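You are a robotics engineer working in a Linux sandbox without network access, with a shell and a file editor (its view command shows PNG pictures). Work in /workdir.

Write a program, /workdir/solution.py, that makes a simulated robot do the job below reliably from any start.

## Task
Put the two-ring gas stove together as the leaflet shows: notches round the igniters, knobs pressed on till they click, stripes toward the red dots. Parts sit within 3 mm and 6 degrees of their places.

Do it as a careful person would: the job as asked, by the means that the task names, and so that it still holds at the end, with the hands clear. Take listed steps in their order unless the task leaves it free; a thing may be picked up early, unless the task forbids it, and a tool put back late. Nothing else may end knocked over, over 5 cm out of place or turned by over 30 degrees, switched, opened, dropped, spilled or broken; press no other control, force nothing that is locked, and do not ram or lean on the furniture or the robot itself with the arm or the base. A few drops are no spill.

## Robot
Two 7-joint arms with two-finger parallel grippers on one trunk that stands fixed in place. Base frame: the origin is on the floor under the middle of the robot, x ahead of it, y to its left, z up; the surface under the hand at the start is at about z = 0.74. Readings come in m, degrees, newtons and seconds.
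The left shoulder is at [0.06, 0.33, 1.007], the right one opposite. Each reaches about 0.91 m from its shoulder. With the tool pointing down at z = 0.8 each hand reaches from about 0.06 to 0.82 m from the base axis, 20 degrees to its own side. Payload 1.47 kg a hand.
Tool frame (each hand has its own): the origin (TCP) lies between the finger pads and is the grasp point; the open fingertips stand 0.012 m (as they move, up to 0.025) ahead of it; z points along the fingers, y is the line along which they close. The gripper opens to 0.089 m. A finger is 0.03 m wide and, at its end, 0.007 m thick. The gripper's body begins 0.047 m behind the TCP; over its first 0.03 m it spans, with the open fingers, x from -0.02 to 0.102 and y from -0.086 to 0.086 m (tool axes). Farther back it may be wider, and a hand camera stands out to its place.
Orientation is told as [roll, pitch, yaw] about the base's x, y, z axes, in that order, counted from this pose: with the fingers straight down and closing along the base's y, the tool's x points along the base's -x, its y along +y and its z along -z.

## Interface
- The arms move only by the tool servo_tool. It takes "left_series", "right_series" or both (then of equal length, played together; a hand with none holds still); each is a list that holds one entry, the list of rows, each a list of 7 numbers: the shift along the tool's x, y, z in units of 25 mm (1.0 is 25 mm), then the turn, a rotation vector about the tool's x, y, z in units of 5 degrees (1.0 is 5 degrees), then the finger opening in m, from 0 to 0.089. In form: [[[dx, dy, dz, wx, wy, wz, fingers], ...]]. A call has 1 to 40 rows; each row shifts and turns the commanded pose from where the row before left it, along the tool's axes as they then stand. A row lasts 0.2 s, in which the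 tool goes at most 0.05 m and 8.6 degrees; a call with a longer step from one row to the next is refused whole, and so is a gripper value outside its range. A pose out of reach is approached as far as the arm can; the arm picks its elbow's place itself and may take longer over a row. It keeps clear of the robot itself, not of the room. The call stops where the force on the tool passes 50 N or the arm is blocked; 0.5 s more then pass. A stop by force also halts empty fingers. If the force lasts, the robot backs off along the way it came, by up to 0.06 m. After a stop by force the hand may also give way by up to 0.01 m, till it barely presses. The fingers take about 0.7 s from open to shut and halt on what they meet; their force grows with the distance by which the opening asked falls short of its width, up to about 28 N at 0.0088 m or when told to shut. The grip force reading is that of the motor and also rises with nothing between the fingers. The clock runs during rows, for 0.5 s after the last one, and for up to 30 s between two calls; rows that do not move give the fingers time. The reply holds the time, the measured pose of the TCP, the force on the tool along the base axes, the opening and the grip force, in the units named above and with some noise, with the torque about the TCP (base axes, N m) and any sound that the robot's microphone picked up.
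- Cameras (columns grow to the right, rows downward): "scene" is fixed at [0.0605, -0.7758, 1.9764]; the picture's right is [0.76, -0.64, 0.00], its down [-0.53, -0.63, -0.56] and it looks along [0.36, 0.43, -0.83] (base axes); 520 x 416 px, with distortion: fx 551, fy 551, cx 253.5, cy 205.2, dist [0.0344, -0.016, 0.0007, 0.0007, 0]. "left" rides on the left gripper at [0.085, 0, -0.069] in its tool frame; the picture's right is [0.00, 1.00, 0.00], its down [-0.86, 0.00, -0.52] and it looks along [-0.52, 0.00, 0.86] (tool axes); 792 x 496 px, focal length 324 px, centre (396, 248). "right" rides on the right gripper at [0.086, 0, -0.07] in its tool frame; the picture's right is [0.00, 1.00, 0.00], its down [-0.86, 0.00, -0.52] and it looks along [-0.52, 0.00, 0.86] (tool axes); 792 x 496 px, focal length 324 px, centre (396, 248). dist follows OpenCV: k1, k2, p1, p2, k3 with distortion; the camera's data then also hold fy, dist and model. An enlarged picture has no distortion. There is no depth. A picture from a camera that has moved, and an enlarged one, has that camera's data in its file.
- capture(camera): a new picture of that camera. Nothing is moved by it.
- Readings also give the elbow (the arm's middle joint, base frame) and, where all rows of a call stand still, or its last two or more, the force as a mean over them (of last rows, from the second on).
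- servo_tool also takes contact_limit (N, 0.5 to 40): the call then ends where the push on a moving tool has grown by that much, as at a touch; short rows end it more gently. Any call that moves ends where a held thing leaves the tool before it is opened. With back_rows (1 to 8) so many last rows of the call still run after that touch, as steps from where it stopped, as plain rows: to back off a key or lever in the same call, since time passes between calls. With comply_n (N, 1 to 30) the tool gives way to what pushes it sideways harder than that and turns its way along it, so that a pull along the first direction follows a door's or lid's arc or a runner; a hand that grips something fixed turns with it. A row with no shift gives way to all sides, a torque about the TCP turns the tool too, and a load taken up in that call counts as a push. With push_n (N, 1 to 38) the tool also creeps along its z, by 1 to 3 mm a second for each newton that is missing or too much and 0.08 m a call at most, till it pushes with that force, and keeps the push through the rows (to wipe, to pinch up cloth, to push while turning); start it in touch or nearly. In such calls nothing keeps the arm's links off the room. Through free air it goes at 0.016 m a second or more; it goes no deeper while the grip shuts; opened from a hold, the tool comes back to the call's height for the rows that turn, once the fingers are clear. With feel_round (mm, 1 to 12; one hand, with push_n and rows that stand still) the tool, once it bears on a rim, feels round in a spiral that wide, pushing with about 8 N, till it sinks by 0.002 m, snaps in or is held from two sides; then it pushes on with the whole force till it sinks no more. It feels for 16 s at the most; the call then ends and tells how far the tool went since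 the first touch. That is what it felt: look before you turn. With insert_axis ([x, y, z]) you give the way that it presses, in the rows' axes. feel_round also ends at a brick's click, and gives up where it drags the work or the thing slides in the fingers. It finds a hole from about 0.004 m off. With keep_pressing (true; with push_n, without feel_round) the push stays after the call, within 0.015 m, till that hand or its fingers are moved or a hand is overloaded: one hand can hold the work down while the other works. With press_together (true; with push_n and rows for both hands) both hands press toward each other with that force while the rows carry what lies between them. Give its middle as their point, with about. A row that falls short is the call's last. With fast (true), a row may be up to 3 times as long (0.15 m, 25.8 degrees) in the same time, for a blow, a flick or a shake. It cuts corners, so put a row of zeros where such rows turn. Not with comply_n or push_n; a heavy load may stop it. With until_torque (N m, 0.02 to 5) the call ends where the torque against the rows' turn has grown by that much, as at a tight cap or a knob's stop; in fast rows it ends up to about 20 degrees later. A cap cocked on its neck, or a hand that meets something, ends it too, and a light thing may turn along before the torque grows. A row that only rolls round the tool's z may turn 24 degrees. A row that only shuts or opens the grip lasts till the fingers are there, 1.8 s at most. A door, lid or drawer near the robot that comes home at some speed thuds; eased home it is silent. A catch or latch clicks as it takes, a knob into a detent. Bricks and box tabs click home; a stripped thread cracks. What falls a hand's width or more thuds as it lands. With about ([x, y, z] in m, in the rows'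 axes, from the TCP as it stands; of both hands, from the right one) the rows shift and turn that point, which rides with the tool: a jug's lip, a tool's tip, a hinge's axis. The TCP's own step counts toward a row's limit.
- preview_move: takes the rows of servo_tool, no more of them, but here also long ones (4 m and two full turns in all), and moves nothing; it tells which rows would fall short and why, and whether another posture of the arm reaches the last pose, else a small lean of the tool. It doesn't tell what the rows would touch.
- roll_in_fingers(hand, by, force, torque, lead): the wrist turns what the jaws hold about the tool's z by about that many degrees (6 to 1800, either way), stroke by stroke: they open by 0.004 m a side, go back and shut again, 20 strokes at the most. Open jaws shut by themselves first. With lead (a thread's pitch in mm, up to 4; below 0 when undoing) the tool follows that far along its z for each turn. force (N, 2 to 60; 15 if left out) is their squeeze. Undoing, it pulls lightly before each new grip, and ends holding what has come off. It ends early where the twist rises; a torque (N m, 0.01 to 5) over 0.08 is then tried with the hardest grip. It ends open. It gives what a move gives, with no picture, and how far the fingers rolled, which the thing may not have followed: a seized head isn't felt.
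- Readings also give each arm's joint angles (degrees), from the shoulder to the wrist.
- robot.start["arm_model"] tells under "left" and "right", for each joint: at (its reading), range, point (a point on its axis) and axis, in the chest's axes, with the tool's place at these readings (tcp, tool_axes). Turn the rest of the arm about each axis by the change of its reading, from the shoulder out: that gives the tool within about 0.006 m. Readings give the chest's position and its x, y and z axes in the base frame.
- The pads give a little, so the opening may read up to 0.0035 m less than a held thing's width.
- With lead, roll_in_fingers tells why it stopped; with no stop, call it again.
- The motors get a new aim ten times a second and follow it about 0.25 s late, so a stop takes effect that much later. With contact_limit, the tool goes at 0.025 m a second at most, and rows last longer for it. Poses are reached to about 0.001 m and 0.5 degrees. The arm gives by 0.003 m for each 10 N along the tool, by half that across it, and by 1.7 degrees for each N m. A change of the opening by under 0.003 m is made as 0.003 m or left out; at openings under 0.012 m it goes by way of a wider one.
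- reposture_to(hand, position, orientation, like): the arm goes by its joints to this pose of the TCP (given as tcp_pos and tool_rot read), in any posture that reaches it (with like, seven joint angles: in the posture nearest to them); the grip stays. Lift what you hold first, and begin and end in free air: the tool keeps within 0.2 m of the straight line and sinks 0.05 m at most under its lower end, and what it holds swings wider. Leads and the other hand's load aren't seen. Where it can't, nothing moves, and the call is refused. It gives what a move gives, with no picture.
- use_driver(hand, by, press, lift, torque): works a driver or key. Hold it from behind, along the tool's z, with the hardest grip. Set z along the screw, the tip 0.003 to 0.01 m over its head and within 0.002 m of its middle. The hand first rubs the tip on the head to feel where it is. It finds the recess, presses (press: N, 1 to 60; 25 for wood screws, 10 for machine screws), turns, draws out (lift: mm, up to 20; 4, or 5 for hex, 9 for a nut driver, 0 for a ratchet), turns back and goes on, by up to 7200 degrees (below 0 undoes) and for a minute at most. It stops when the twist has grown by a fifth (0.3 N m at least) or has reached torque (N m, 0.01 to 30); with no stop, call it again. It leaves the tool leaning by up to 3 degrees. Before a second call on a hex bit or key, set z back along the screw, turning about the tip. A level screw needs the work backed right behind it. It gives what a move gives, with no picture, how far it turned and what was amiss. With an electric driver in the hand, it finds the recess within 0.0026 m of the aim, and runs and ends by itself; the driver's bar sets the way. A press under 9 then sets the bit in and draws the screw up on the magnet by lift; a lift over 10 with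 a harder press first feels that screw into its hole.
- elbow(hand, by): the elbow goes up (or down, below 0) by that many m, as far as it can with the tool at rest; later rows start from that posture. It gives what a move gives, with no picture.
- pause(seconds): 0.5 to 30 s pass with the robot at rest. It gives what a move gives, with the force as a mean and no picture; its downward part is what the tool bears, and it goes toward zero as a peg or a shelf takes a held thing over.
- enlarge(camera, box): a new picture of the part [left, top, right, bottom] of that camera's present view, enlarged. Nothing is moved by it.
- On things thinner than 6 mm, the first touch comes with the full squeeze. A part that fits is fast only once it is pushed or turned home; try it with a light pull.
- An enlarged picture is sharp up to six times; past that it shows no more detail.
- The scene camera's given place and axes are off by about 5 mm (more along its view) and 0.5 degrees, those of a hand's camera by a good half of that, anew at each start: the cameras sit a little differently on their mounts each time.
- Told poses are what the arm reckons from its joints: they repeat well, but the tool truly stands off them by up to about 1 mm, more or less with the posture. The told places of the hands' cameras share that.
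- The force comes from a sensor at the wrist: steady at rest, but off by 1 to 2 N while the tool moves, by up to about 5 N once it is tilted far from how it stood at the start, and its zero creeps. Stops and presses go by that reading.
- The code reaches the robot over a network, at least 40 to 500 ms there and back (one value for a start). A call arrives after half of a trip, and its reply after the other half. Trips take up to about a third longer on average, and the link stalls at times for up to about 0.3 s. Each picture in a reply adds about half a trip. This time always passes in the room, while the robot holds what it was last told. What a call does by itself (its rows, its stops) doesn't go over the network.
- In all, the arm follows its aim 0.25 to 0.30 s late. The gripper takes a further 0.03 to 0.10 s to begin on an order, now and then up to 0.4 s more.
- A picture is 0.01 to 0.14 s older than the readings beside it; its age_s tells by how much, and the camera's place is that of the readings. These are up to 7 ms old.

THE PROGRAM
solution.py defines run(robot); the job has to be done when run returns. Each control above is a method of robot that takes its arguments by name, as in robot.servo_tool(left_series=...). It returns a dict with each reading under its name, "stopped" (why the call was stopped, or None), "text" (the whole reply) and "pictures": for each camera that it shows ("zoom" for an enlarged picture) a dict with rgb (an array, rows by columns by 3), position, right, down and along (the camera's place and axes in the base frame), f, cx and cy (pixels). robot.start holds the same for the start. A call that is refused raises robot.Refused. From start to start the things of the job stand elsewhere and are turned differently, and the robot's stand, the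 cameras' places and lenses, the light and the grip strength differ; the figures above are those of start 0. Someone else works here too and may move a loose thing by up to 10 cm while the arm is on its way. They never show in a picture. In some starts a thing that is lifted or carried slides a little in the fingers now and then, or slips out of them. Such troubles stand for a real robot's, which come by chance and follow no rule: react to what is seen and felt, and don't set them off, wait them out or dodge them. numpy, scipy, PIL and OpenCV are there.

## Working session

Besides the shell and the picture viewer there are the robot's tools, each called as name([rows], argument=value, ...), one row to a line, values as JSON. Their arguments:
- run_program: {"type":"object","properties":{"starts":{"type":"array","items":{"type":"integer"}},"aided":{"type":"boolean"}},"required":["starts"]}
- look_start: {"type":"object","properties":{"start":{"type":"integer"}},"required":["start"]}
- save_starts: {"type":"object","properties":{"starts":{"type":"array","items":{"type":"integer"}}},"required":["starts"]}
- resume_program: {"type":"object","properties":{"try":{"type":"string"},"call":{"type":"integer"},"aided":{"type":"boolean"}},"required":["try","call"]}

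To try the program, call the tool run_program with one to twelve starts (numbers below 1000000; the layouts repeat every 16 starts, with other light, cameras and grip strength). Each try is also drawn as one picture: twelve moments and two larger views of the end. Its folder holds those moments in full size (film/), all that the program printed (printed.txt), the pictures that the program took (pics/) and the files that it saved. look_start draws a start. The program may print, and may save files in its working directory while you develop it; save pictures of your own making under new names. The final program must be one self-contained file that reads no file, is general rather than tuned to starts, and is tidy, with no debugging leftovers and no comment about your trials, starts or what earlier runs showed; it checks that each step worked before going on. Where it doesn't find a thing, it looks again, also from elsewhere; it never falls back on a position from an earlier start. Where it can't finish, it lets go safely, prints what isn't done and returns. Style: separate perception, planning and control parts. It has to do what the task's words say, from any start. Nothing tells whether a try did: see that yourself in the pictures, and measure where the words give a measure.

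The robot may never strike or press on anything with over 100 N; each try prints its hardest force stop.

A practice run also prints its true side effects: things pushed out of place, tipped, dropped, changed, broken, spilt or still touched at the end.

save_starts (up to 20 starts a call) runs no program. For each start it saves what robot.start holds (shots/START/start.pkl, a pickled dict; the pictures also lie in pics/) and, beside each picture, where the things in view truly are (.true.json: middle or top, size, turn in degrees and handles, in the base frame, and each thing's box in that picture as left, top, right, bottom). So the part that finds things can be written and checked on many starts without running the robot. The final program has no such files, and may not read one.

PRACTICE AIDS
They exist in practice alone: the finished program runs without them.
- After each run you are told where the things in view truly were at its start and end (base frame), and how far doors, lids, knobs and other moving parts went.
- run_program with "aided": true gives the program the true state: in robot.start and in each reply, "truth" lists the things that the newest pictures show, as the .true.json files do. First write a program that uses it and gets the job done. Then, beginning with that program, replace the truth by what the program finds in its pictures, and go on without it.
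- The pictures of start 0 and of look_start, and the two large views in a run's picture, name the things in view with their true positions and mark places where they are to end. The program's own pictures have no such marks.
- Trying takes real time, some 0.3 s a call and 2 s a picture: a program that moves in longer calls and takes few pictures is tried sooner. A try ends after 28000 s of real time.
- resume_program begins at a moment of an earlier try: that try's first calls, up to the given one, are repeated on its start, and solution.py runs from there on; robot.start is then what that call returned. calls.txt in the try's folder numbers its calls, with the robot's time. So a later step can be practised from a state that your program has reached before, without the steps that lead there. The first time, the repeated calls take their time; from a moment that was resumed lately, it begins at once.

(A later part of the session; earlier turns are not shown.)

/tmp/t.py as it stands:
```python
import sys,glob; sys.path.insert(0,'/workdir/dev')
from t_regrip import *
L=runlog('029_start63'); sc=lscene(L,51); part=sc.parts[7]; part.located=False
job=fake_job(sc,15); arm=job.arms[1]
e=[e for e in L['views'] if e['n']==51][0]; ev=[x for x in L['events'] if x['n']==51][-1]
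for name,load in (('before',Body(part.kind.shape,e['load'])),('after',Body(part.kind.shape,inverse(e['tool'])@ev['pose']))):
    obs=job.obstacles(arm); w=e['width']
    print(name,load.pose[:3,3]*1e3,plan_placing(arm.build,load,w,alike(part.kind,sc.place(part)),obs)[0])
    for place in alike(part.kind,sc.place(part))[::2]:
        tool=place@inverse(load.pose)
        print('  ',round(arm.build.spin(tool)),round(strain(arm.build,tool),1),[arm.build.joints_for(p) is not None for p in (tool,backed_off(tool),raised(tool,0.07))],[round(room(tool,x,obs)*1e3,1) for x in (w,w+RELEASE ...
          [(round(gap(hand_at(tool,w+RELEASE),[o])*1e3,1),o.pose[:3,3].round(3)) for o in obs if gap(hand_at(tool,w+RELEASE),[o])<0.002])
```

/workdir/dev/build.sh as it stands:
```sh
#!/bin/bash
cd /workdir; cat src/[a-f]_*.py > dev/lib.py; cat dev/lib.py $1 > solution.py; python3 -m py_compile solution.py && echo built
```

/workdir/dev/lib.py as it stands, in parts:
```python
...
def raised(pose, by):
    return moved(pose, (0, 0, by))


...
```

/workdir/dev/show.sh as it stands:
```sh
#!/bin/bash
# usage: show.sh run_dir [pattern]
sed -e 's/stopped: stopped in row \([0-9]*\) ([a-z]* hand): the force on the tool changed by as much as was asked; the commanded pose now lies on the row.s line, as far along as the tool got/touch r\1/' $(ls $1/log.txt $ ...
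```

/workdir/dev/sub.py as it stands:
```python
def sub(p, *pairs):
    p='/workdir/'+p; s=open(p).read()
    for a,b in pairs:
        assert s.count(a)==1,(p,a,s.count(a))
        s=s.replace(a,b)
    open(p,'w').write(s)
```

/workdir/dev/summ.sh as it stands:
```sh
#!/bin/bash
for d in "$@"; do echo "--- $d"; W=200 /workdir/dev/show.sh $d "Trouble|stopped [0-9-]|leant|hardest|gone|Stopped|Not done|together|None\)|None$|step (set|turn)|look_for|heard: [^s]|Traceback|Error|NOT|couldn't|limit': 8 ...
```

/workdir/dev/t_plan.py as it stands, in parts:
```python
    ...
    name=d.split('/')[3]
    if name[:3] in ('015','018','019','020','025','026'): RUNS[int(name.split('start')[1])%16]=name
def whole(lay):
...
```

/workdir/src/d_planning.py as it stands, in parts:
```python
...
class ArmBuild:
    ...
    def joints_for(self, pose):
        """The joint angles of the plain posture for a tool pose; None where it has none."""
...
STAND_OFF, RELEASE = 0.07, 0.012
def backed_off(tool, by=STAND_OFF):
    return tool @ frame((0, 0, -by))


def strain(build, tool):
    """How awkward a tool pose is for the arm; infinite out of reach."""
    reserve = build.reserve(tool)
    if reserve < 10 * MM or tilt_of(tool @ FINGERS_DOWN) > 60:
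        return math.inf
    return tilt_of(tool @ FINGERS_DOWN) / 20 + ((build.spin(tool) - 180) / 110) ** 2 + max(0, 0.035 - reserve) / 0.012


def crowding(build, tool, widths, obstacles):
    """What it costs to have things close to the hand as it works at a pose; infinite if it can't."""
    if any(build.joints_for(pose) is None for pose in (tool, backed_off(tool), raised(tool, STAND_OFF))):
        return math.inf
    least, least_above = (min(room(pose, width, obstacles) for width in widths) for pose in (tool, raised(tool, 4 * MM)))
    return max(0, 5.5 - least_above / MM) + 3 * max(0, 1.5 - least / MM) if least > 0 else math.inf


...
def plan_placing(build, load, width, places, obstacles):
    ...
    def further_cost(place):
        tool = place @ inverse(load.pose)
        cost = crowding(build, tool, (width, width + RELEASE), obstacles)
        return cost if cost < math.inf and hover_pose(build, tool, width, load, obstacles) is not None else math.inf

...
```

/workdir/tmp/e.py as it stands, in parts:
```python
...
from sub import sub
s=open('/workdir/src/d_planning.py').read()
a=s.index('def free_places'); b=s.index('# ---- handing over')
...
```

```bash
cd /workdir && python3 - <<'EOF'
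import sys; sys.path.insert(0,'dev')
from sub import sub
sub('src/d_planning.py',
("max(0, 0.035 - reserve) / 0.012","max(0, 0.04 - reserve) / 0.01"),
('''def crowding(build, tool, widths, obstacles):
    """What it costs to have things close to the hand as it works at a pose; infinite if it can't."""
    if any(build.joints_for(pose) is None for pose in (tool, backed_off(tool), raised(tool, STAND_OFF))):
        return math.inf
''','''def crowding(build, tool, widths, obstacles, lift=STAND_OFF):
    """What it costs to have things close to the hand as it works at a pose; infinite if they are in its way,
    or if the arm can't back off from there or lift that far."""
    if any(build.joints_for(pose) is None for pose in (tool, backed_off(tool), raised(tool, lift))):
        return math.inf
'''),
("cost = crowding(build, tool, (width, width + RELEASE), obstacles)","cost = crowding(build, tool, (width, width + RELEASE), obstacles, lift=0.025)"))
EOF
export OMP_NUM_THREADS=1 OPENBLAS_NUM_THREADS=1; dev/build.sh; python3 /tmp/t.py | grep -E "^(before|after)"; sed -i "s/if name\[:3\] in ('015','018','019','020','025','026')/if name[:3] in ('015','018','019','025','026')/" dev/t_plan.py; time python3 dev/t_plan.py
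```

```text
built
before [-4.07  0.   25.98] 2.410046265017791
after [-3.5  -0.06 25.67] 3.7602981960906026
 0 l0.0/0/52  r0.0/0/49  l0.0/0/56  r0.0/0/52  l0.0/0/58  r0.0/0/54  l0.0/0/58  r0.0/0/55  l0.0/0/55  r0.0/0/53  l0.0/0/49  r0.0/0/46   legs 96 38s
 1 l0.0/0/50  r0.0/0/50  l1.1/0/53  r0.0/0/62  l0.0/0/55  r0.0/0/56  l3.3/40/30 r0.0/0/56  l0.0/0/54  r0.0/0/54  l0.0/0/47  r0.0/0/47   legs 97 24s
 2 l0.0/0/54  r0.0/0/53  l1.1/0/59  r0.0/0/60  l0.0/0/61  r0.0/0/62  l1.9/16/35 r1.3/8/49  l0.7/8/47  r0.0/0/57  l5.7/8/44  r5.7/8/60   legs 97 16s
 3 l0.0/0/52  r0.0/0/49  l0.0/0/56  r0.0/0/52  l0.0/0/58  r0.0/0/54  l0.7/8/45  r0.6/0/55  l0.0/0/55  r0.7/8/44  l1.2/0/49  r0.0/0/51   legs 97 25s
 4 r0.0/0/48  l0.0/0/42  l0.0/0/56  r1.1/0/42  l0.0/0/58  r0.0/0/44  l1.3/8/45  r0.6/0/45  l0.0/0/55  r0.0/0/50  r0.0/0/63  l0.0/0/44   legs 96 28s
 5 l0.0/0/48  r0.0/0/54  l0.0/0/51  r1.1/0/60  l0.0/0/52  r0.0/0/62  l1.3/16/28 r0.0/0/62  l0.0/0/53  r0.0/0/57  l0.0/0/45  r0.0/0/51   legs 98 25s
 6 l0.0/0/52  r0.0/0/59  l1.1/0/55  r0.7/8/52  l0.0/0/57  r0.7/8/54  l0.6/0/58  r2.6/24/26 l0.0/0/56  r1.3/16/37 l1.3/16/25 r0.0/0/55   legs 96 26s
 7 l0.0/0/55  r0.0/0/53  l0.7/8/47  r0.0/0/58  l0.7/8/49  r0.0/0/60  l1.3/8/49  r1.3/8/47  l0.0/0/58  r2.0/24/32 l1.3/16/32 r0.7/8/38   legs 96 10s
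 8 l0.0/0/51  r0.0/0/57  l1.1/0/58  r0.7/8/50  l0.0/0/57  r0.7/8/53  l1.9/16/31 r1.3/8/53  l2.0/24/34 r1.3/16/36 l0.0/0/47  r0.0/0/54   legs 98 17s
 9 l0.0/0/44  r0.0/0/44  l0.0/0/46  r0.0/0/46  l0.0/0/48  r0.0/0/48  l0.6/0/48  r0.0/0/49  l0.0/0/50  r0.0/0/50  l0.0/0/44  r0.0/0/46   legs 96 31s
10 l0.0/0/43  r0.0/0/45  l0.0/0/44  r0.0/0/48  l0.0/0/47  r0.0/0/50  l0.0/0/47  r0.0/0/50  l0.0/0/50  r0.0/0/55  l0.7/8/53  r0.0/0/45   legs 99 31s
11 l0.0/0/49  r0.0/0/45  l0.0/0/57  r0.0/0/48  l0.0/0/53  r0.0/0/50  l0.6/0/54  r0.0/0/51  l0.0/0/59  r0.0/0/56  r0.7/8/66  r0.0/0/44   legs 94 36s
12 l0.0/0/49  r0.0/0/52  l0.0/0/52  r0.0/0/57  l0.0/0/54  r0.0/0/59  l0.6/0/54  r2.0/24/19 l0.0/0/53  r0.0/0/55  l1.3/16/28 r0.0/0/49   legs 97 33s
13 l0.0/0/50  r0.0/0/50  l0.0/0/53  r0.0/0/54  l0.0/0/55  r0.0/0/56  l2.7/32/17 r0.6/0/57  l0.7/8/44  r0.7/8/44  l0.0/0/47  r0.0/0/47   legs 96 24s
14 l0.0/0/45  r0.0/0/48  l0.0/0/47  r0.0/0/52  l0.0/0/50  r0.0/0/54  l0.0/0/50  r0.0/0/54  l0.0/0/51  r0.0/0/52  l0.0/0/44  r0.0/0/51   legs 97 38s
15 l0.0/0/51  r0.0/0/59  l1.1/0/56  r0.7/8/52  l0.0/0/57  r0.7/8/54  l1.3/16/32 r2.0/24/25 l2.0/24/34 r0.0/0/61  l0.0/0/48  r0.0/0/55   legs 96 12s
real	3m34.997s
user	6m49.885s
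sys	0m1.296s
```

```bash
cd /workdir && dev/build.sh dev/tail_log.py
```

```text
built
```

run_program(starts=[65,66,67,68,69,70,71,72])

```text
start 65: the program ran to its end; ended at 683 s after 405 calls; force stops 0; side effects: none; picture: runs/030_start65/film.png
truly, at the start (base frame, m): two-ring gas stove middle [0.626, 0.0, 0.778], turned -90.0 degrees; drip dish middle [0.517, 0.425, 0.755], turned -107.0 degrees; large burner head middle [0.556, 0.299, 0.757], turned -96.0 degrees; large flame ring middle [0.636, 0.237, 0.754], turned 76.0 degrees; large burner lid middle [0.88, 0.314, 0.744], turned -42.0 degrees; round pan support middle [0.709, 0.457, 0.772], turned -24.0 degrees; drip dish middle [0.504, -0.474, 0.755], turned 90.0 degrees; small burner head middle [0.567, -0.258, 0.757], turned 109.0 degrees; small flame ring middle [0.663, -0.273, 0.754], turned -92.0 degrees; small burner lid middle [0.741, -0.276, 0.753], turned -92.0 degrees; round pan support middle [0.697, -0.437, 0.772], turned 12.0 degrees; stove knob middle [0.418, 0.315, 0.753], turned 148.0 degrees; stove knob middle [0.453, -0.298, 0.762], turned -54.0 degrees; grey drying board middle [0.613, -0.35, 0.744], turned -92.0 degrees
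truly, at the end (base frame, m): two-ring gas stove middle [0.627, 0.0, 0.778], turned -90.0 degrees; drip dish middle [0.645, 0.093, 0.802], turned -136.0 degrees; large burner head middle [0.646, 0.093, 0.808], turned -91.0 degrees; large burner lid middle [0.647, 0.093, 0.823], turned -12.0 degrees; round pan support middle [0.644, 0.094, 0.819], turned -90.0 degrees; drip dish middle [0.645, -0.093, 0.802], turned 135.0 degrees; small burner head middle [0.644, -0.093, 0.808], turned -90.0 degrees; small burner lid middle [0.645, -0.093, 0.823], turned -137.0 degrees; round pan support middle [0.644, -0.093, 0.819], turned 90.0 degrees; stove knob middle [0.523, 0.093, 0.812], turned -90.0 degrees; stove knob middle [0.523, -0.093, 0.812], turned -90.0 degrees; grey drying board middle [0.606, 0.335, 0.744], turned -90.0 degrees; grey drying board middle [0.613, -0.35, 0.744], turned -92.0 degrees
[ 683.4] The stove is together.

start 66: the program ran to its end; ended at 663 s after 397 calls; force stops 0; side effects: none; picture: runs/030_start66/film.png
truly, at the start (base frame, m): two-ring gas stove middle [0.676, 0.0, 0.778], turned -90.0 degrees; drip dish middle [0.512, 0.412, 0.755], turned -33.0 degrees; large burner head middle [0.63, 0.268, 0.757], turned -124.0 degrees; large flame ring middle [0.712, 0.269, 0.754], turned -89.0 degrees; large burner lid middle [0.79, 0.27, 0.753], turned -89.0 degrees; round pan support middle [0.802, 0.449, 0.77], turned -127.0 degrees; drip dish middle [0.565, -0.459, 0.755], turned 66.0 degrees; small burner head middle [0.612, -0.272, 0.757], turned -52.0 degrees; small flame ring middle [0.694, -0.268, 0.754], turned -87.0 degrees; small burner lid middle [0.772, -0.264, 0.753], turned -87.0 degrees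; round pan support middle [0.768, -0.37, 0.772], turned -2.0 degrees; stove knob middle [0.493, 0.077, 0.753], turned 4.0 degrees; stove knob middle [0.501, -0.116, 0.753], turned 11.0 degrees; grey drying board middle [0.665, 0.347, 0.744], turned -89.0 degrees; grey drying board middle [0.651, -0.348, 0.744], turned -87.0 degrees
truly, at the end (base frame, m): two-ring gas stove middle [0.677, 0.0, 0.778], turned -90.0 degrees; drip dish middle [0.695, 0.093, 0.802], turned -63.0 degrees; large burner head middle [0.696, 0.093, 0.808], turned -90.0 degrees; large burner lid middle [0.697, 0.093, 0.823], turned -104.0 degrees; round pan support middle [0.695, 0.092, 0.819], turned -180.0 degrees; drip dish middle [0.696, -0.094, 0.802], turned 111.0 degrees; small burner head middle [0.695, -0.092, 0.808], turned -90.0 degrees; small burner lid middle [0.696, -0.091, 0.823], turned -42.0 degrees; round pan support middle [0.696, -0.094, 0.819], turned 90.0 degrees; stove knob middle [0.573, 0.093, 0.812], turned -91.0 degrees; stove knob middle [0.573, -0.093, 0.812], turned -90.0 degrees
[ 662.6] The stove is together.

start 67: the program ran to its end; ended at 764 s after 418 calls; force stops 0; side effects: none; picture: runs/030_start67/film.png
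truly, at the start (base frame, m): two-ring gas stove middle [0.627, -0.05, 0.778], turned -90.0 degrees; drip dish middle [0.519, 0.37, 0.755], turned -175.0 degrees; large burner head middle [0.58, 0.22, 0.757], turned 63.0 degrees; large flame ring middle [0.663, 0.211, 0.754], turned -87.0 degrees; large burner lid middle [0.741, 0.215, 0.753], turned -87.0 degrees; round pan support middle [0.664, 0.361, 0.772], turned 176.0 degrees; drip dish middle [0.535, -0.525, 0.755], turned -97.0 degrees; small burner head middle [0.55, -0.325, 0.757], turned -115.0 degrees; small flame ring middle [0.655, -0.395, 0.754], turned 25.0 degrees; small burner lid middle [0.671, -0.32, 0.753], turned -165.0 degrees; round pan support middle [0.735, -0.512, 0.769], turned -104.0 degrees; stove knob middle [0.443, 0.113, 0.753], turned -33.0 degrees; stove knob middle [0.441, -0.21, 0.753], turned 115.0 degrees; grey drying board middle [0.613, 0.286, 0.744], turned -87.0 degrees
truly, at the end (base frame, m): two-ring gas stove middle [0.627, -0.05, 0.778], turned -90.0 degrees; drip dish middle [0.646, 0.044, 0.802], turned 154.0 degrees; large burner head middle [0.646, 0.043, 0.808], turned -89.0 degrees; large flame ring middle [0.646, 0.043, 0.817], turned -118.0 degrees; large burner lid middle [0.646, 0.044, 0.823], turned -27.0 degrees; round pan support middle [0.645, 0.045, 0.819], turned 90.0 degrees; drip dish middle [0.645, -0.142, 0.802], turned -52.0 degrees; small burner head middle [0.645, -0.143, 0.808], turned -90.0 degrees; small burner lid middle [0.645, -0.142, 0.823], turned -105.0 degrees; round pan support middle [0.646, -0.143, 0.819], turned 0.0 degrees; stove knob middle [0.523, 0.043, 0.812], turned -90.0 degrees; stove knob middle [0.523, -0.143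, 0.812], turned -90.0 degrees; grey drying board middle [0.597, -0.399, 0.744], turned -91.0 degrees; grey drying board middle [0.613, 0.286, 0.744], turned -87.0 degrees
[ 763.9] The stove is together.

start 68: the program ran to its end; ended at 651 s after 428 calls; force stops 0; side effects: none; picture: runs/030_start68/film.png
truly, at the start (base frame, m): two-ring gas stove middle [0.495, -0.03, 0.778], turned -180.0 degrees; drip dish middle [0.395, 0.469, 0.755], turned 50.0 degrees; large burner head middle [0.487, 0.308, 0.757], turned -88.0 degrees; large flame ring middle [0.563, 0.271, 0.754], turned -95.0 degrees; large burner lid middle [0.55, 0.166, 0.744], turned 56.0 degrees; round pan support middle [0.614, 0.498, 0.769], turned 143.0 degrees; drip dish middle [0.407, -0.428, 0.755], turned 83.0 degrees; small burner head middle [0.494, -0.277, 0.757], turned 66.0 degrees; small flame ring middle [0.558, -0.251, 0.754], turned -86.0 degrees; small burner lid middle [0.62, -0.308, 0.753], turned -21.0 degrees; round pan support middle [0.615, -0.465, 0.77], turned -84.0 degrees; stove knob middle [0.306, 0.315, 0.753], turned 148.0 degrees; stove knob middle [0.358, -0.256, 0.762], turned 63.0 degrees; grey drying board middle [0.522, 0.352, 0.744], turned -95.0 degrees; grey drying board middle [0.517, -0.332, 0.744], turned -86.0 degrees; stove leaflet middle [0.858, 0.037, 0.873], turned -93.0 degrees
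truly, at the end (base frame, m): two-ring gas stove middle [0.495, -0.03, 0.778], turned -180.0 degrees; drip dish middle [0.402, -0.049, 0.802], turned -25.0 degrees; large burner head middle [0.589, -0.049, 0.808], turned -180.0 degrees; large burner lid middle [0.589, -0.05, 0.823], turned 71.0 degrees; round pan support middle [0.587, -0.049, 0.819], turned 0.0 degrees; drip dish middle [0.588, -0.049, 0.802], turned 114.0 degrees; small burner head middle [0.402, -0.049, 0.808], turned -180.0 degrees; small flame ring middle [0.403, -0.048, 0.817], turned -27.0 degrees; small burner lid middle [0.403, -0.048, 0.823], turned -6.0 degrees; round pan support middle [0.402, -0.049, 0.819], turned 0.0 degrees; stove knob middle [0.402, 0.073, 0.812], turned 180.0 degrees; stove knob middle [0.588, 0.073, 0.812], turned -180.0 degrees; grey drying board middle [0.517, -0.332, 0.744], turned -86.0 degrees; grey drying board middle [0.522, 0.352, 0.744], turned -95.0 degrees
[ 651.1] The stove is together.

start 69: the program ran to its end; ended at 826 s after 450 calls; force stops 0; side effects: none; picture: runs/030_start69/film.png
truly, at the start (base frame, m): two-ring gas stove middle [0.626, 0.1, 0.778], turned -90.0 degrees; drip dish middle [0.441, 0.503, 0.755], turned 117.0 degrees; large burner head middle [0.557, 0.355, 0.757], turned -123.0 degrees; large flame ring middle [0.638, 0.358, 0.754], turned -88.0 degrees; large burner lid middle [0.809, 0.432, 0.744], turned -90.0 degrees; round pan support middle [0.655, 0.578, 0.77], turned -39.0 degrees; drip dish middle [0.521, -0.35, 0.755], turned 179.0 degrees; small burner head middle [0.549, -0.193, 0.757], turned -107.0 degrees; small flame ring middle [0.635, -0.176, 0.754], turned 96.0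 degrees; small burner lid middle [0.422, -0.216, 0.751], turned 91.0 degrees; round pan support middle [0.708, -0.342, 0.771], turned -34.0 degrees; stove knob middle [0.707, 0.33, 0.762], turned -111.0 degrees; stove knob middle [0.431, -0.144, 0.762], turned 180.0 degrees; grey drying board middle [0.594, -0.231, 0.744], turned -90.0 degrees; grey drying board middle [0.588, 0.434, 0.744], turned -88.0 degrees
truly, at the end (base frame, m): two-ring gas stove middle [0.626, 0.1, 0.778], turned -90.0 degrees; drip dish middle [0.645, 0.193, 0.802], turned 87.0 degrees; large burner head middle [0.646, 0.193, 0.808], turned -89.0 degrees; large flame ring middle [0.646, 0.193, 0.817], turned -163.0 degrees; large burner lid middle [0.647, 0.193, 0.823], turned -179.0 degrees; round pan support middle [0.645, 0.193, 0.819], turned 180.0 degrees; drip dish middle [0.645, 0.008, 0.802], turned -136.0 degrees; small burner head middle [0.645, 0.008, 0.808], turned -89.0 degrees; small burner lid middle [0.646, 0.008, 0.823], turned 7.0 degrees; round pan support middle [0.644, 0.008, 0.819], turned 0.0 degrees; stove knob middle [0.523, 0.193, 0.812], turned -91.0 degrees; stove knob middle [0.523, 0.007, 0.812], turned -90.0 degrees; grey drying board middle [0.588, 0.434, 0.744], turned -88.0 degrees; grey drying board middle [0.594, -0.231, 0.744], turned -90.0 degrees
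[ 826.0] The stove is together.

start 70: the program ran to its end; ended at 671 s after 419 calls; force stops 0; side effects: none; picture: runs/030_start70/film.png
truly, at the start (base frame, m): two-ring gas stove middle [0.676, 0.1, 0.778], turned -90.0 degrees; drip dish middle [0.572, 0.485, 0.755], turned -90.0 degrees; large burner head middle [0.632, 0.354, 0.757], turned -125.0 degrees; large flame ring middle [0.713, 0.353, 0.754], turned -90.0 degrees; large burner lid middle [0.456, 0.207, 0.744], turned -142.0 degrees; round pan support middle [0.729, 0.518, 0.772], turned 3.0 degrees; drip dish middle [0.589, -0.351, 0.755], turned -42.0 degrees; small burner head middle [0.637, -0.199, 0.757], turned -169.0 degrees; small flame ring middle [0.716, -0.159, 0.754], turned -90.0 degrees; small burner lid middle [0.794, -0.158, 0.753], turned -90.0 degrees; round pan support middle [0.82, -0.328, 0.77], turned 77.0 degrees; stove knob middle [0.487, 0.381, 0.758], turned 37.0 degrees; stove knob middle [0.476, -0.035, 0.753], turned 43.0 degrees; grey drying board middle [0.669, -0.237, 0.744], turned -90.0 degrees; grey drying board middle [0.667, 0.432, 0.744], turned -90.0 degrees
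truly, at the end (base frame, m): two-ring gas stove middle [0.676, 0.1, 0.778], turned -90.0 degrees; drip dish middle [0.695, 0.193, 0.802], turned -122.0 degrees; large burner head middle [0.695, 0.194, 0.808], turned -90.0 degrees; large burner lid middle [0.696, 0.195, 0.823], turned -157.0 degrees; round pan support middle [0.694, 0.193, 0.819], turned -90.0 degrees; drip dish middle [0.696, 0.008, 0.802], turned -56.0 degrees; small burner head middle [0.695, 0.008, 0.808], turned -90.0 degrees; small burner lid middle [0.696, 0.008, 0.823], turned -90.0 degrees; round pan support middle [0.697, 0.009, 0.819], turned 90.0 degrees; stove knob middle [0.573, 0.193, 0.812], turned -90.0 degrees; stove knob middle [0.573, 0.007, 0.812], turned -90.0 degrees
[ 671.4] The stove is together.

start 71: the program ran to its end; ended at 749 s after 452 calls; force stops 0; side effects: none; picture: runs/030_start71/film.png
truly, at the start (base frame, m): two-ring gas stove middle [0.673, -0.047, 0.778], turned -89.0 degrees; drip dish middle [0.573, 0.362, 0.755], turned -97.0 degrees; large burner head middle [0.607, 0.224, 0.757], turned -128.0 degrees; large flame ring middle [0.689, 0.22, 0.754], turned -93.0 degrees; large burner lid middle [0.767, 0.216, 0.753], turned -93.0 degrees; round pan support middle [0.738, 0.365, 0.772], turned 74.0 degrees; drip dish middle [0.526, -0.515, 0.754], turned -93.0 degrees; small burner head middle [0.646, -0.343, 0.757], turned -159.0 degrees; small flame ring middle [0.707, -0.306, 0.754], turned -91.0 degrees; small burner lid middle [0.484, -0.185, 0.744], turned 177.0 degrees; round pan support middle [0.833, -0.423, 0.771], turned -27.0 degrees; stove knob middle [0.468, 0.322, 0.758], turned 34.0 degrees;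 stove knob middle [0.479, 0.042, 0.753], turned -32.0 degrees; grey drying board middle [0.646, 0.3, 0.744], turned -93.0 degrees
truly, at the end (base frame, m): two-ring gas stove middle [0.673, -0.047, 0.778], turned -89.0 degrees; drip dish middle [0.69, 0.048, 0.802], turned -110.0 degrees; large burner head middle [0.69, 0.046, 0.808], turned -88.0 degrees; large flame ring middle [0.689, 0.047, 0.817], turned -62.0 degrees; large burner lid middle [0.69, 0.047, 0.823], turned -92.0 degrees; round pan support middle [0.69, 0.048, 0.819], turned 1.0 degrees; drip dish middle [0.694, -0.14, 0.802], turned -48.0 degrees; small burner head middle [0.694, -0.139, 0.808], turned -89.0 degrees; small burner lid middle [0.694, -0.138, 0.823], turned -100.0 degrees; round pan support middle [0.695, -0.139, 0.819], turned 2.0 degrees; stove knob middle [0.567, 0.044, 0.812], turned -89.0 degrees; stove knob middle [0.571, -0.142, 0.812], turned -89.0 degrees
[ 748.8] The stove is together.

start 72: the program ran to its end; ended at 782 s after 457 calls; force stops 0; side effects: none; picture: runs/030_start72/film.png
truly, at the start (base frame, m): two-ring gas stove middle [0.668, 0.1, 0.778], turned -91.0 degrees; drip dish middle [0.557, 0.58, 0.753], turned -33.0 degrees; large burner head middle [0.605, 0.427, 0.757], turned 120.0 degrees; large flame ring middle [0.707, 0.402, 0.754], turned -76.0 degrees; large burner lid middle [0.781, 0.357, 0.753], turned -90.0 degrees; round pan support middle [0.824, 0.535, 0.769], turned 156.0 degrees; drip dish middle [0.573, -0.345, 0.755], turned -144.0 degrees; small burner head middle [0.632, -0.158, 0.757], turned -56.0 degrees; small flame ring middle [0.707, -0.212, 0.754], turned 82.0 degrees; small burner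 lid middle [0.555, -0.173, 0.753], turned 135.0 degrees; round pan support middle [0.823, -0.217, 0.772], turned 16.0 degrees; stove knob middle [0.512, 0.39, 0.762], turned -88.0 degrees; stove knob middle [0.487, -0.188, 0.758], turned -98.0 degrees; grey drying board middle [0.665, -0.236, 0.744], turned -91.0 degrees
truly, at the end (base frame, m): two-ring gas stove middle [0.668, 0.1, 0.778], turned -91.0 degrees; drip dish middle [0.688, 0.193, 0.802], turned -81.0 degrees; large burner head middle [0.688, 0.193, 0.808], turned -91.0 degrees; large burner lid middle [0.69, 0.193, 0.823], turned -46.0 degrees; round pan support middle [0.688, 0.193, 0.819], turned 89.0 degrees; drip dish middle [0.685, 0.007, 0.802], turned -131.0 degrees; small burner head middle [0.685, 0.007, 0.808], turned -91.0 degrees; small burner lid middle [0.686, 0.008, 0.823], turned 180.0 degrees; round pan support middle [0.685, 0.007, 0.819], turned 89.0 degrees; stove knob middle [0.566, 0.195, 0.812], turned -91.0 degrees; stove knob middle [0.563, 0.009, 0.812], turned -91.0 degrees
[ 781.5] The stove is together.
```

```bash
cd /workdir; dev/summ.sh runs/030_*; cat runs/030_start70/printed.txt; ls runs/030_start70
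```

```text
--- runs/030_start65
[ 648.3 #379]    ~ right servo_tool {'push_n': 8, 'feel_round': 3, 'insert_axis': [0.0069812602979615525, -0.0, 0.999975630705395]} | row 5 (right hand): it sank and bears again, or is held from two s
[ 683.4 #405] The stove is together.
-1.1 -0.4 -0.7 7.2 -0.2 -0.2 0.7 0.3 0.3 1.1 1.4 10.0 
--- runs/030_start66
[ 576.7 #343]    ~ left servo_tool {'push_n': 8, 'feel_round': 3, 'insert_axis': [0.008726535498373935, -0.008726203218641754, 0.9999238475781955]} | row 5 (left hand): it sank and bears again, or is 
[ 662.6 #397] The stove is together.
-1.0 -1.2 -1.1 -0.8 -0.7 -0.5 0.5 -0.1 -0.1 0.9 9.9 1.5 
--- runs/030_start67
[ 278.3 #165]    ~ right servo_tool {'push_n': 8, 'feel_round': 3, 'insert_axis': [-0.010471784116245792, -0.010471209941678477, 0.9998903417374224]} | row 5 (right hand): it sank and bears again, or 
[ 582.7 #329] Trouble with the knob of the large burner: the fingers closed to 0.0 mm instead of 11.0.
[ 605.1 #341]    look_for 3 views (0.18,) ['w1.27 q1.11 (0.4594 0.0497 0.7409 yaw 46.7 tilt 0.3) ', 'w0.04 q0.59 (0.6073 0.0068 0.8190 yaw -60.0 tilt 92.8) ']
[ 652.0 #351]    look_for 3 views (0.09,) ['w2.00 q1.46 (0.4596 0.0495 0.7397 yaw 46.2 tilt 0.5) ']
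[ 763.9 #418] The stove is together.
-1.2 -1.1 -0.8 6.2 -0.2 -0.5 0.2 -0.2 0.2 -0.5 1.8 1.7 
--- runs/030_start68
[ 276.6 #177] Trouble with the large flame ring: the fingers closed to 0.0 mm instead of 47.1.
[ 292.9 #189]    look_for 3 views (0.18,) ['w1.07 q0.95 (0.6336 0.2674 0.7491 yaw 0.0 tilt 0.6) ']
[ 311.6 #198]    look_for 3 views (0.09,) ['w1.81 q1.26 (0.6337 0.2673 0.7491 yaw 0.0 tilt 0.1) ']
[ 571.6 #369]    ~ right servo_tool {'push_n': 8, 'feel_round': 3, 'insert_axis': [0.001745328365898309, -0.0034906460986589448, 0.9999923845803572]} | row 5 (right hand): it sank and bears again, or 
[ 614.6 #400]    ~ left servo_tool {'push_n': 8, 'feel_round': 3, 'insert_axis': [0.1547103862994681, -0.0, 0.9879598657693891]} | row 5 (left hand): it sank and bears again, or is held from two sides
[ 651.1 #428] The stove is together.
-0.7 -1.1 -0.5 -0.7 -0.2 -0.2 0.5 0.4 0.3 0.3 11.0 11.9 
--- runs/030_start69
[ 300.5 #166]    ~ right servo_tool {'push_n': 8, 'feel_round': 3, 'insert_axis': [-0.0, -0.013962180339145272, 0.9999025240093042]} | row 5 (right hand): it sank and bears again, or is held from two 
[ 354.4 #198]    refresh: gone small burner lid (0.4238 -0.2163 0.7449 yaw 0.0 tilt 9.1) -> (0.4255 -0.2153 0.7477 yaw 0.0 tilt 14.9)
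[ 416.2 #232] Trouble with the large burner lid: the fingers met something on the way in.
[ 432.5 #244]    look_for 3 views (0.18,) ['w0.59 q1.04 (0.8272 0.3800 0.7385 yaw 0.0 tilt 3.6) ']
[ 458.6 #253]    look_for 3 views (0.09,) ['w0.64 q1.07 (0.8271 0.3804 0.7404 yaw -0.0 tilt 0.2) ']
[ 532.0 #288]    look_for 3 views (0.18,) ['w0.45 q0.88 (0.4238 -0.2164 0.7473 yaw 145.5 tilt 21.2) ']
[ 563.7 #298]    look_for 3 views (0.09,) ['w0.70 q1.08 (0.4239 -0.2162 0.7475 yaw 145.8 tilt 18.6) ']
[ 826.0 #450] The stove is together.
-0.8 -0.7 -0.3 7.5 -0.1 -0.6 0.7 0.1 0.2 0.5 1.7 1.4 
--- runs/030_start70
[ 516.3 #335]    look_for 3 views (0.18,) ['w0.77 q0.87 (0.4906 0.3813 0.7450 yaw 126.2 tilt 17.8) ']
[ 558.4 #345]    look_for 3 views (0.09,) ['w1.96 q1.44 (0.4905 0.3810 0.7450 yaw 124.9 tilt 18.7) ']
[ 639.5 #394]    ~ right servo_tool {'push_n': 8, 'feel_round': 3, 'insert_axis': [-0.0034906514152237326, 0.008726482333333374, 0.9999558309539395]} | row 5 (right hand): it sank and bears again, or 
[ 671.4 #419] The stove is together.
-1.4 -1.2 -0.9 -0.2 -0.1 0.1 -0.0 -0.1 -0.4 0.6 0.8 11.0 
--- runs/030_start71
[ 409.9 #257] Trouble with the small burner lid: the fingers closed to 0.0 mm instead of 44.6.
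[ 428.9 #269]    look_for 3 views (0.18,) ['w0.53 q0.94 (0.4777 -0.1285 0.7401 yaw 71.7 tilt 2.5) ']
[ 456.9 #279]    look_for 3 views (0.09,) ['w0.73 q1.11 (0.4775 -0.1286 0.7400 yaw 71.7 tilt 0.3) ']
[ 600.5 #371]    look_for 3 views (0.18,) ['w0.70 q0.84 (0.4728 0.3226 0.7437 yaw 123.5 tilt 20.3) ']
[ 639.3 #380]    look_for 3 views (0.09,) ['w1.46 q1.20 (0.4733 0.3225 0.7434 yaw 122.7 tilt 19.8) ']
[ 715.9 #426]    ~ right servo_tool {'push_n': 8, 'feel_round': 3, 'insert_axis': [0.022687333572781358, -0.003489752954091744, 0.9997365185486008]} | row 5 (right hand): it sank and bears again, or i
[ 748.8 #452] The stove is together.
-1.1 -0.5 -0.7 0.1 -0.7 0.3 0.4 0.3 -0.5 0.3 0.7 10.3 
--- runs/030_start72
[ 140.9 #79] Trouble with the drip dish of the large burner: it doesn't show in the fingers as it should.
[ 172.4 #96]    look_for 3 views (0.18,) ['w0.73 q0.76 (0.6104 0.0944 0.7958 yaw -60.4 tilt 0.4) ']
[ 198.2 #108]    look_for 3 views (0.09,) ['w1.26 q0.94 (0.6105 0.0945 0.7961 yaw -60.4 tilt 0.1) ']
[ 633.4 #381]    ~ left servo_tool {'push_n': 8, 'feel_round': 3, 'insert_axis': [0.012217000835247169, 0.0017451981114497393, 0.9999238466874081]} | row 5 (left hand): it sank and bears again, or is 
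[ 665.8 #401]    look_for 3 views (0.18,) ['w1.02 q0.99 (0.4915 -0.1884 0.7453 yaw -8.3 tilt 19.3) ', 'w0.15 q0.79 (0.6240 -0.0200 0.8356 yaw 14.3 tilt 176.9) ']
[ 708.6 #411]    look_for 3 views (0.09,) ['w1.59 q1.26 (0.4916 -0.1885 0.7454 yaw -8.5 tilt 19.9) ']
[ 748.2 #432]    ~ right servo_tool {'push_n': 8, 'feel_round': 3, 'insert_axis': [0.13398618541829202, -0.005188752191251329, 0.9909696155623305]} | row 5 (right hand): it sank and bears again, or is
[ 781.5 #457] The stove is together.
0.1 -0.8 -1.0 -0.6 -0.5 -0.0 -0.6 -0.0 -0.4 -0.2 0.3 10.4 9.9 
[ 671.4] The stove is together.
calls.txt
film
film.png
log.pkl
log.txt
pics
printed.txt
solution.py
```

View /workdir/runs/030_start70/film.png

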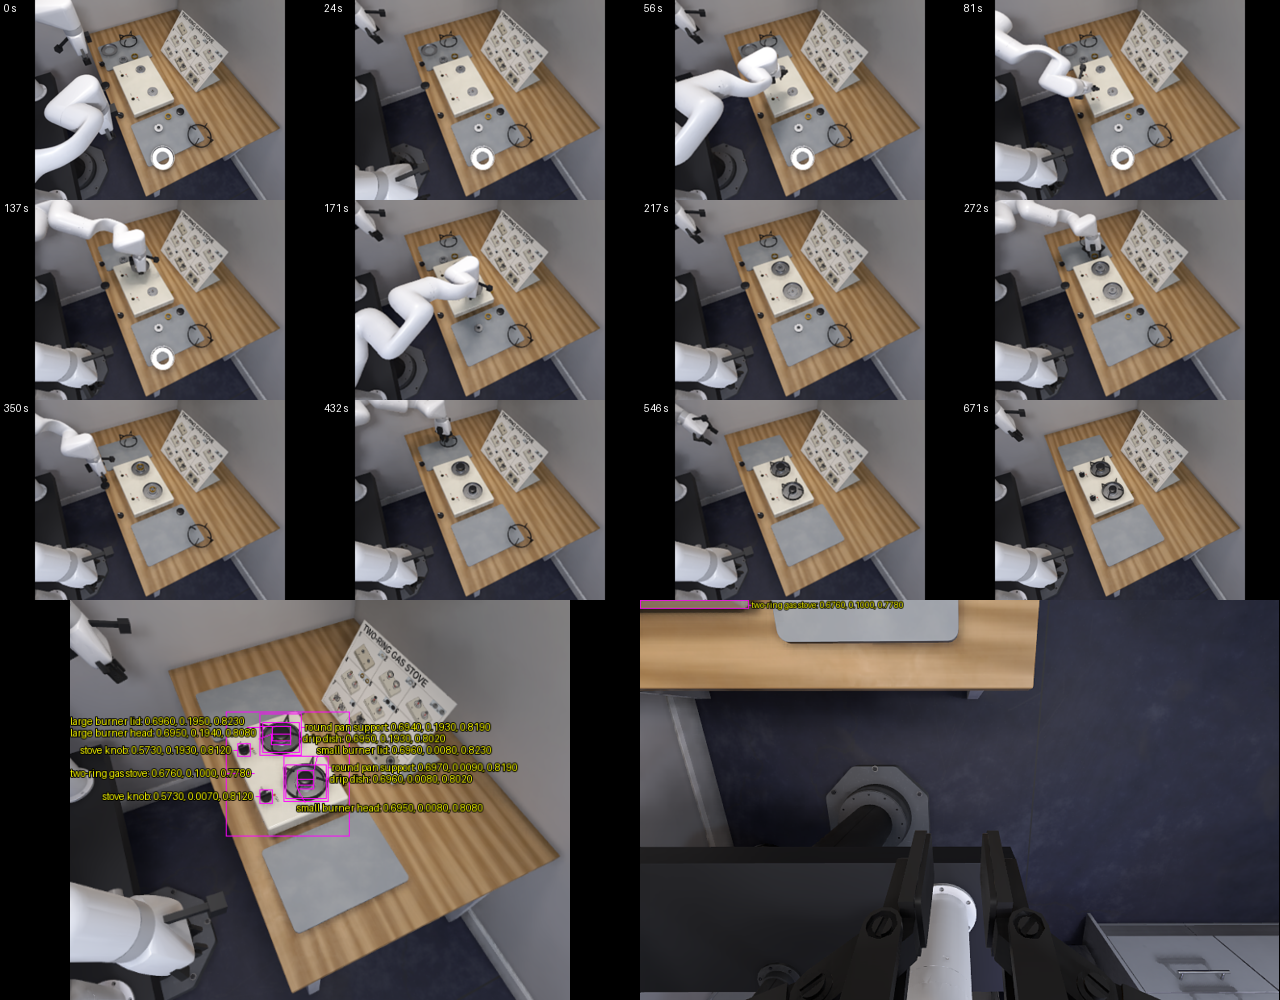

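```bash
cd /workdir && W=200 dev/show.sh runs/030_start72 | sed -n 17,50p; grep -h -B6 FEEL runs/030_*/log.txt runs/025_*/log.txt runs/026_*/log.txt | grep -E "FEEL" | sed -e 's/.*FEEL//' | cut -c1-60,150-420 | head -40
```

```text
[  88.0 #64] == drip dish of the large burner (try 1)
[ 122.9 #68]      remeasure: q 1.15 (0.5564 0.5786 0.7466 yaw -0.0 tilt 7.1) moved [ 1.29  0.31 -0.74] [-0.68  0.18  0.  ] 
[ 122.9 #68]      remeasure: q 1.15 (0.5564 0.5786 0.7465 yaw -0.0 tilt 7.0) moved [ 0.01 -0.   -0.03] [ 0.05 -0.01  0.  ] 
[ 122.9 #68]    grip: left step install cost 0.0 tilt 7 spin 186 open 0.020
[ 128.7 #72]      remeasure: q 1.05 (0.5564 0.5787 0.7466 yaw -0.0 tilt 7.0) moved [ 0.06  0.04 -0.01] [ 0.11  0.2  -0.  ] 
[ 128.7 #72]      remeasure: q 0.96 (0.5567 0.5787 0.7469 yaw -0.0 tilt 6.9) moved [ 0.22 -0.    0.34] [ 0.06 -0.28  0.  ] 
[ 135.8 #75]    grasp: left width 0.0053
[ 140.9 #79]      measure_load: q 0.75 (0.6125 0.2128 0.8174 yaw -45.9 tilt 4.1) moved [ 1.38 -1.06 -3.56] [-3.35 -2.01  0.  ] 
[ 140.9 #79]      measure_load: q 0.75 (0.6125 0.2128 0.8174 yaw -45.9 tilt 4.1) moved [ 1.38 -1.06 -3.56] [-3.37 -1.99 -0.  ] 
[ 140.9 #79]      measure_load: q 0.75 (0.6125 0.2128 0.8174 yaw -45.9 tilt 4.1) moved [ 1.36 -1.04 -3.59] [-3.35 -2.02 -0.  ] 
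[ 140.9 #79] Trouble with the drip dish of the large burner: it doesn't show in the fingers as it should.
[ 140.9 #79] == drip dish of the large burner (try 2)
[ 152.2 #84]    ~ left servo_tool {'contact_limit': 4.5} | row 11 (left hand): touch |  F [0.3, -0.1, 0.9]
[ 152.2 #84]    lower: left over 0.1 mm
[ 172.4 #96]    look_for 3 views (0.18,) ['w0.73 q0.76 (0.6104 0.0944 0.7958 yaw -60.4 tilt 0.4) ']
[ 198.2 #108]    look_for 3 views (0.09,) ['w1.26 q0.94 (0.6105 0.0945 0.7961 yaw -60.4 tilt 0.1) ']
[ 198.2 #108]    grip: left step install cost 0.0 tilt 0 spin 178 open 0.020
[ 207.4 #112]      remeasure: q 0.92 (0.6104 0.0945 0.7961 yaw -60.4 tilt 0.0) moved [-0.04 -0.03 -0.03] [ 0.04 -0.02  0.  ] 
[ 207.4 #112]      remeasure: q 0.89 (0.6103 0.0946 0.7961 yaw -60.4 tilt 0.1) moved [-0.1  -0.11 -0.02] [0.02 0.11 0.  ] 
[ 214.2 #115]    grasp: left width 0.0053
[ 219.6 #119]      measure_load: q 0.77 (0.6122 0.2111 0.8181 yaw -45.9 tilt 3.7) moved [ 1.11 -1.23 -3.04] [-3.51 -1.41  0.  ] 
[ 219.6 #120]      guide: match 0.76 (0.6868 0.1929 0.7972 yaw -0.9 tilt 0.0) moved [-0.09  0.13  0.98]
[ 228.0 #124]    lower: left over -0.8 mm
[ 232.8 #128]      confirms: q 1.03 (0.6876 0.1929 0.7963 yaw -45.9 tilt 0.1) moved [ 0.56  0.63 -0.86] [ 0.03 -0.12  0.  ] 
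[ 232.8 #128] The drip dish of the large burner is in place.
[ 232.8 #128] == drip dish of the small burner (try 1)
[ 240.0 #133]      remeasure: q 1.19 (0.5730 -0.3454 0.7490 yaw -0.0 tilt 0.2) moved [ 0.81 -0.69  0.29] [ 0.38  0.8  -0.  ] 
[ 240.0 #133]      remeasure: q 1.19 (0.5730 -0.3454 0.7489 yaw -0.0 tilt 0.0) moved [ 0.01 -0.01 -0.02] [0.11 0.07 0.  ] 
[ 240.0 #133]    grip: right step install cost 0.0 tilt 0 spin 173 open 0.020
[ 245.6 #137]      remeasure: q 1.14 (0.5730 -0.3454 0.7489 yaw -0.0 tilt 0.2) moved [0.01 0.02 0.27] [-0.19  0.1  -0.  ] 
[ 245.6 #137]      remeasure: q 1.07 (0.5729 -0.3452 0.7487 yaw -0.0 tilt 0.2) moved [-0.05  0.15 -0.25] [0.18 0.09 0.  ] 
[ 252.4 #140]    grasp: right width 0.0053
[ 257.5 #144]      measure_load: q 0.96 (0.6100 0.0264 0.8177 yaw -1.0 tilt 4.0) moved [ 1.21 -1.34 -3.46] [-3.7  1.4  0. ] 
[ 257.5 #145]      guide: match 0.74 (0.6853 0.0064 0.7967 yaw -0.9 tilt 0.0) moved [ 1.27 -0.37  0.47]
 the right tool went since the first touch: [-0.0003, 0.0009
 the right tool went since the first touch: [-0.0014, -0.001sides; the commanded pose is now the measured one | tool x [1.   0.01]
 the left tool went since the first touch: [-0.0003, 0.0003,des; the commanded pose is now the measured one | tool x [ 1.   -0.01]
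 the right tool went since the first touch: [-0.0019, -0.000 sides; the commanded pose is now the measured one | tool x [0.94 0.35]
 the right tool went since the first touch: [-0.0003, -0.000 sides; the commanded pose is now the measured one | tool x [-0.01  1.  ]
 the left tool went since the first touch: [-0.0007, 0.0008,des; the commanded pose is now the measured one | tool x [0.   0.99]
 the right tool went since the first touch: [-0.0005, -0.000 sides; the commanded pose is now the measured one | tool x [0.86 0.51]
 the right tool went since the first touch: [-0.0008, -0.001ides; the commanded pose is now the measured one | tool x [ 1.   -0.01]
 the right tool went since the first touch: [-0.0014, -0.000sides; the commanded pose is now the measured one | tool x [1.   0.01]
 the left tool went since the first touch: [-0.0004, 0.0003,des; the commanded pose is now the measured one | tool x [ 1.   -0.02]
 the right tool went since the first touch: [-0.0003, 0.0, -es; the commanded pose is now the measured one | tool x [ 0.99 -0.01]
 the right tool went since the first touch: [-0.0006, 0.0009sides; the commanded pose is now the measured one | tool x [ 1.   -0.01]
 the right tool went since the first touch: [-0.0006, -0.000 sides; the commanded pose is now the measured one | tool x [1.   0.01]
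 the right tool went since the first touch: [-0.001, -0.0012ides; the commanded pose is now the measured one | tool x [-1.    0.01]
 the right tool went since the first touch: [-0.0009, -0.000 sides; the commanded pose is now the measured one | tool x [ 1.   -0.01]
 the left tool went since the first touch: [-0.0006, 0.0005,es; the commanded pose is now the measured one | tool x [-0.95 -0.  ]
 the right tool went since the first touch: [-0.003, -0.0015sides; the commanded pose is now the measured one | tool x [0.94 0.34]
```

```bash
cd /workdir && python3 dev/logs.py 030_start72 66 80
```

```text
(no output)
```

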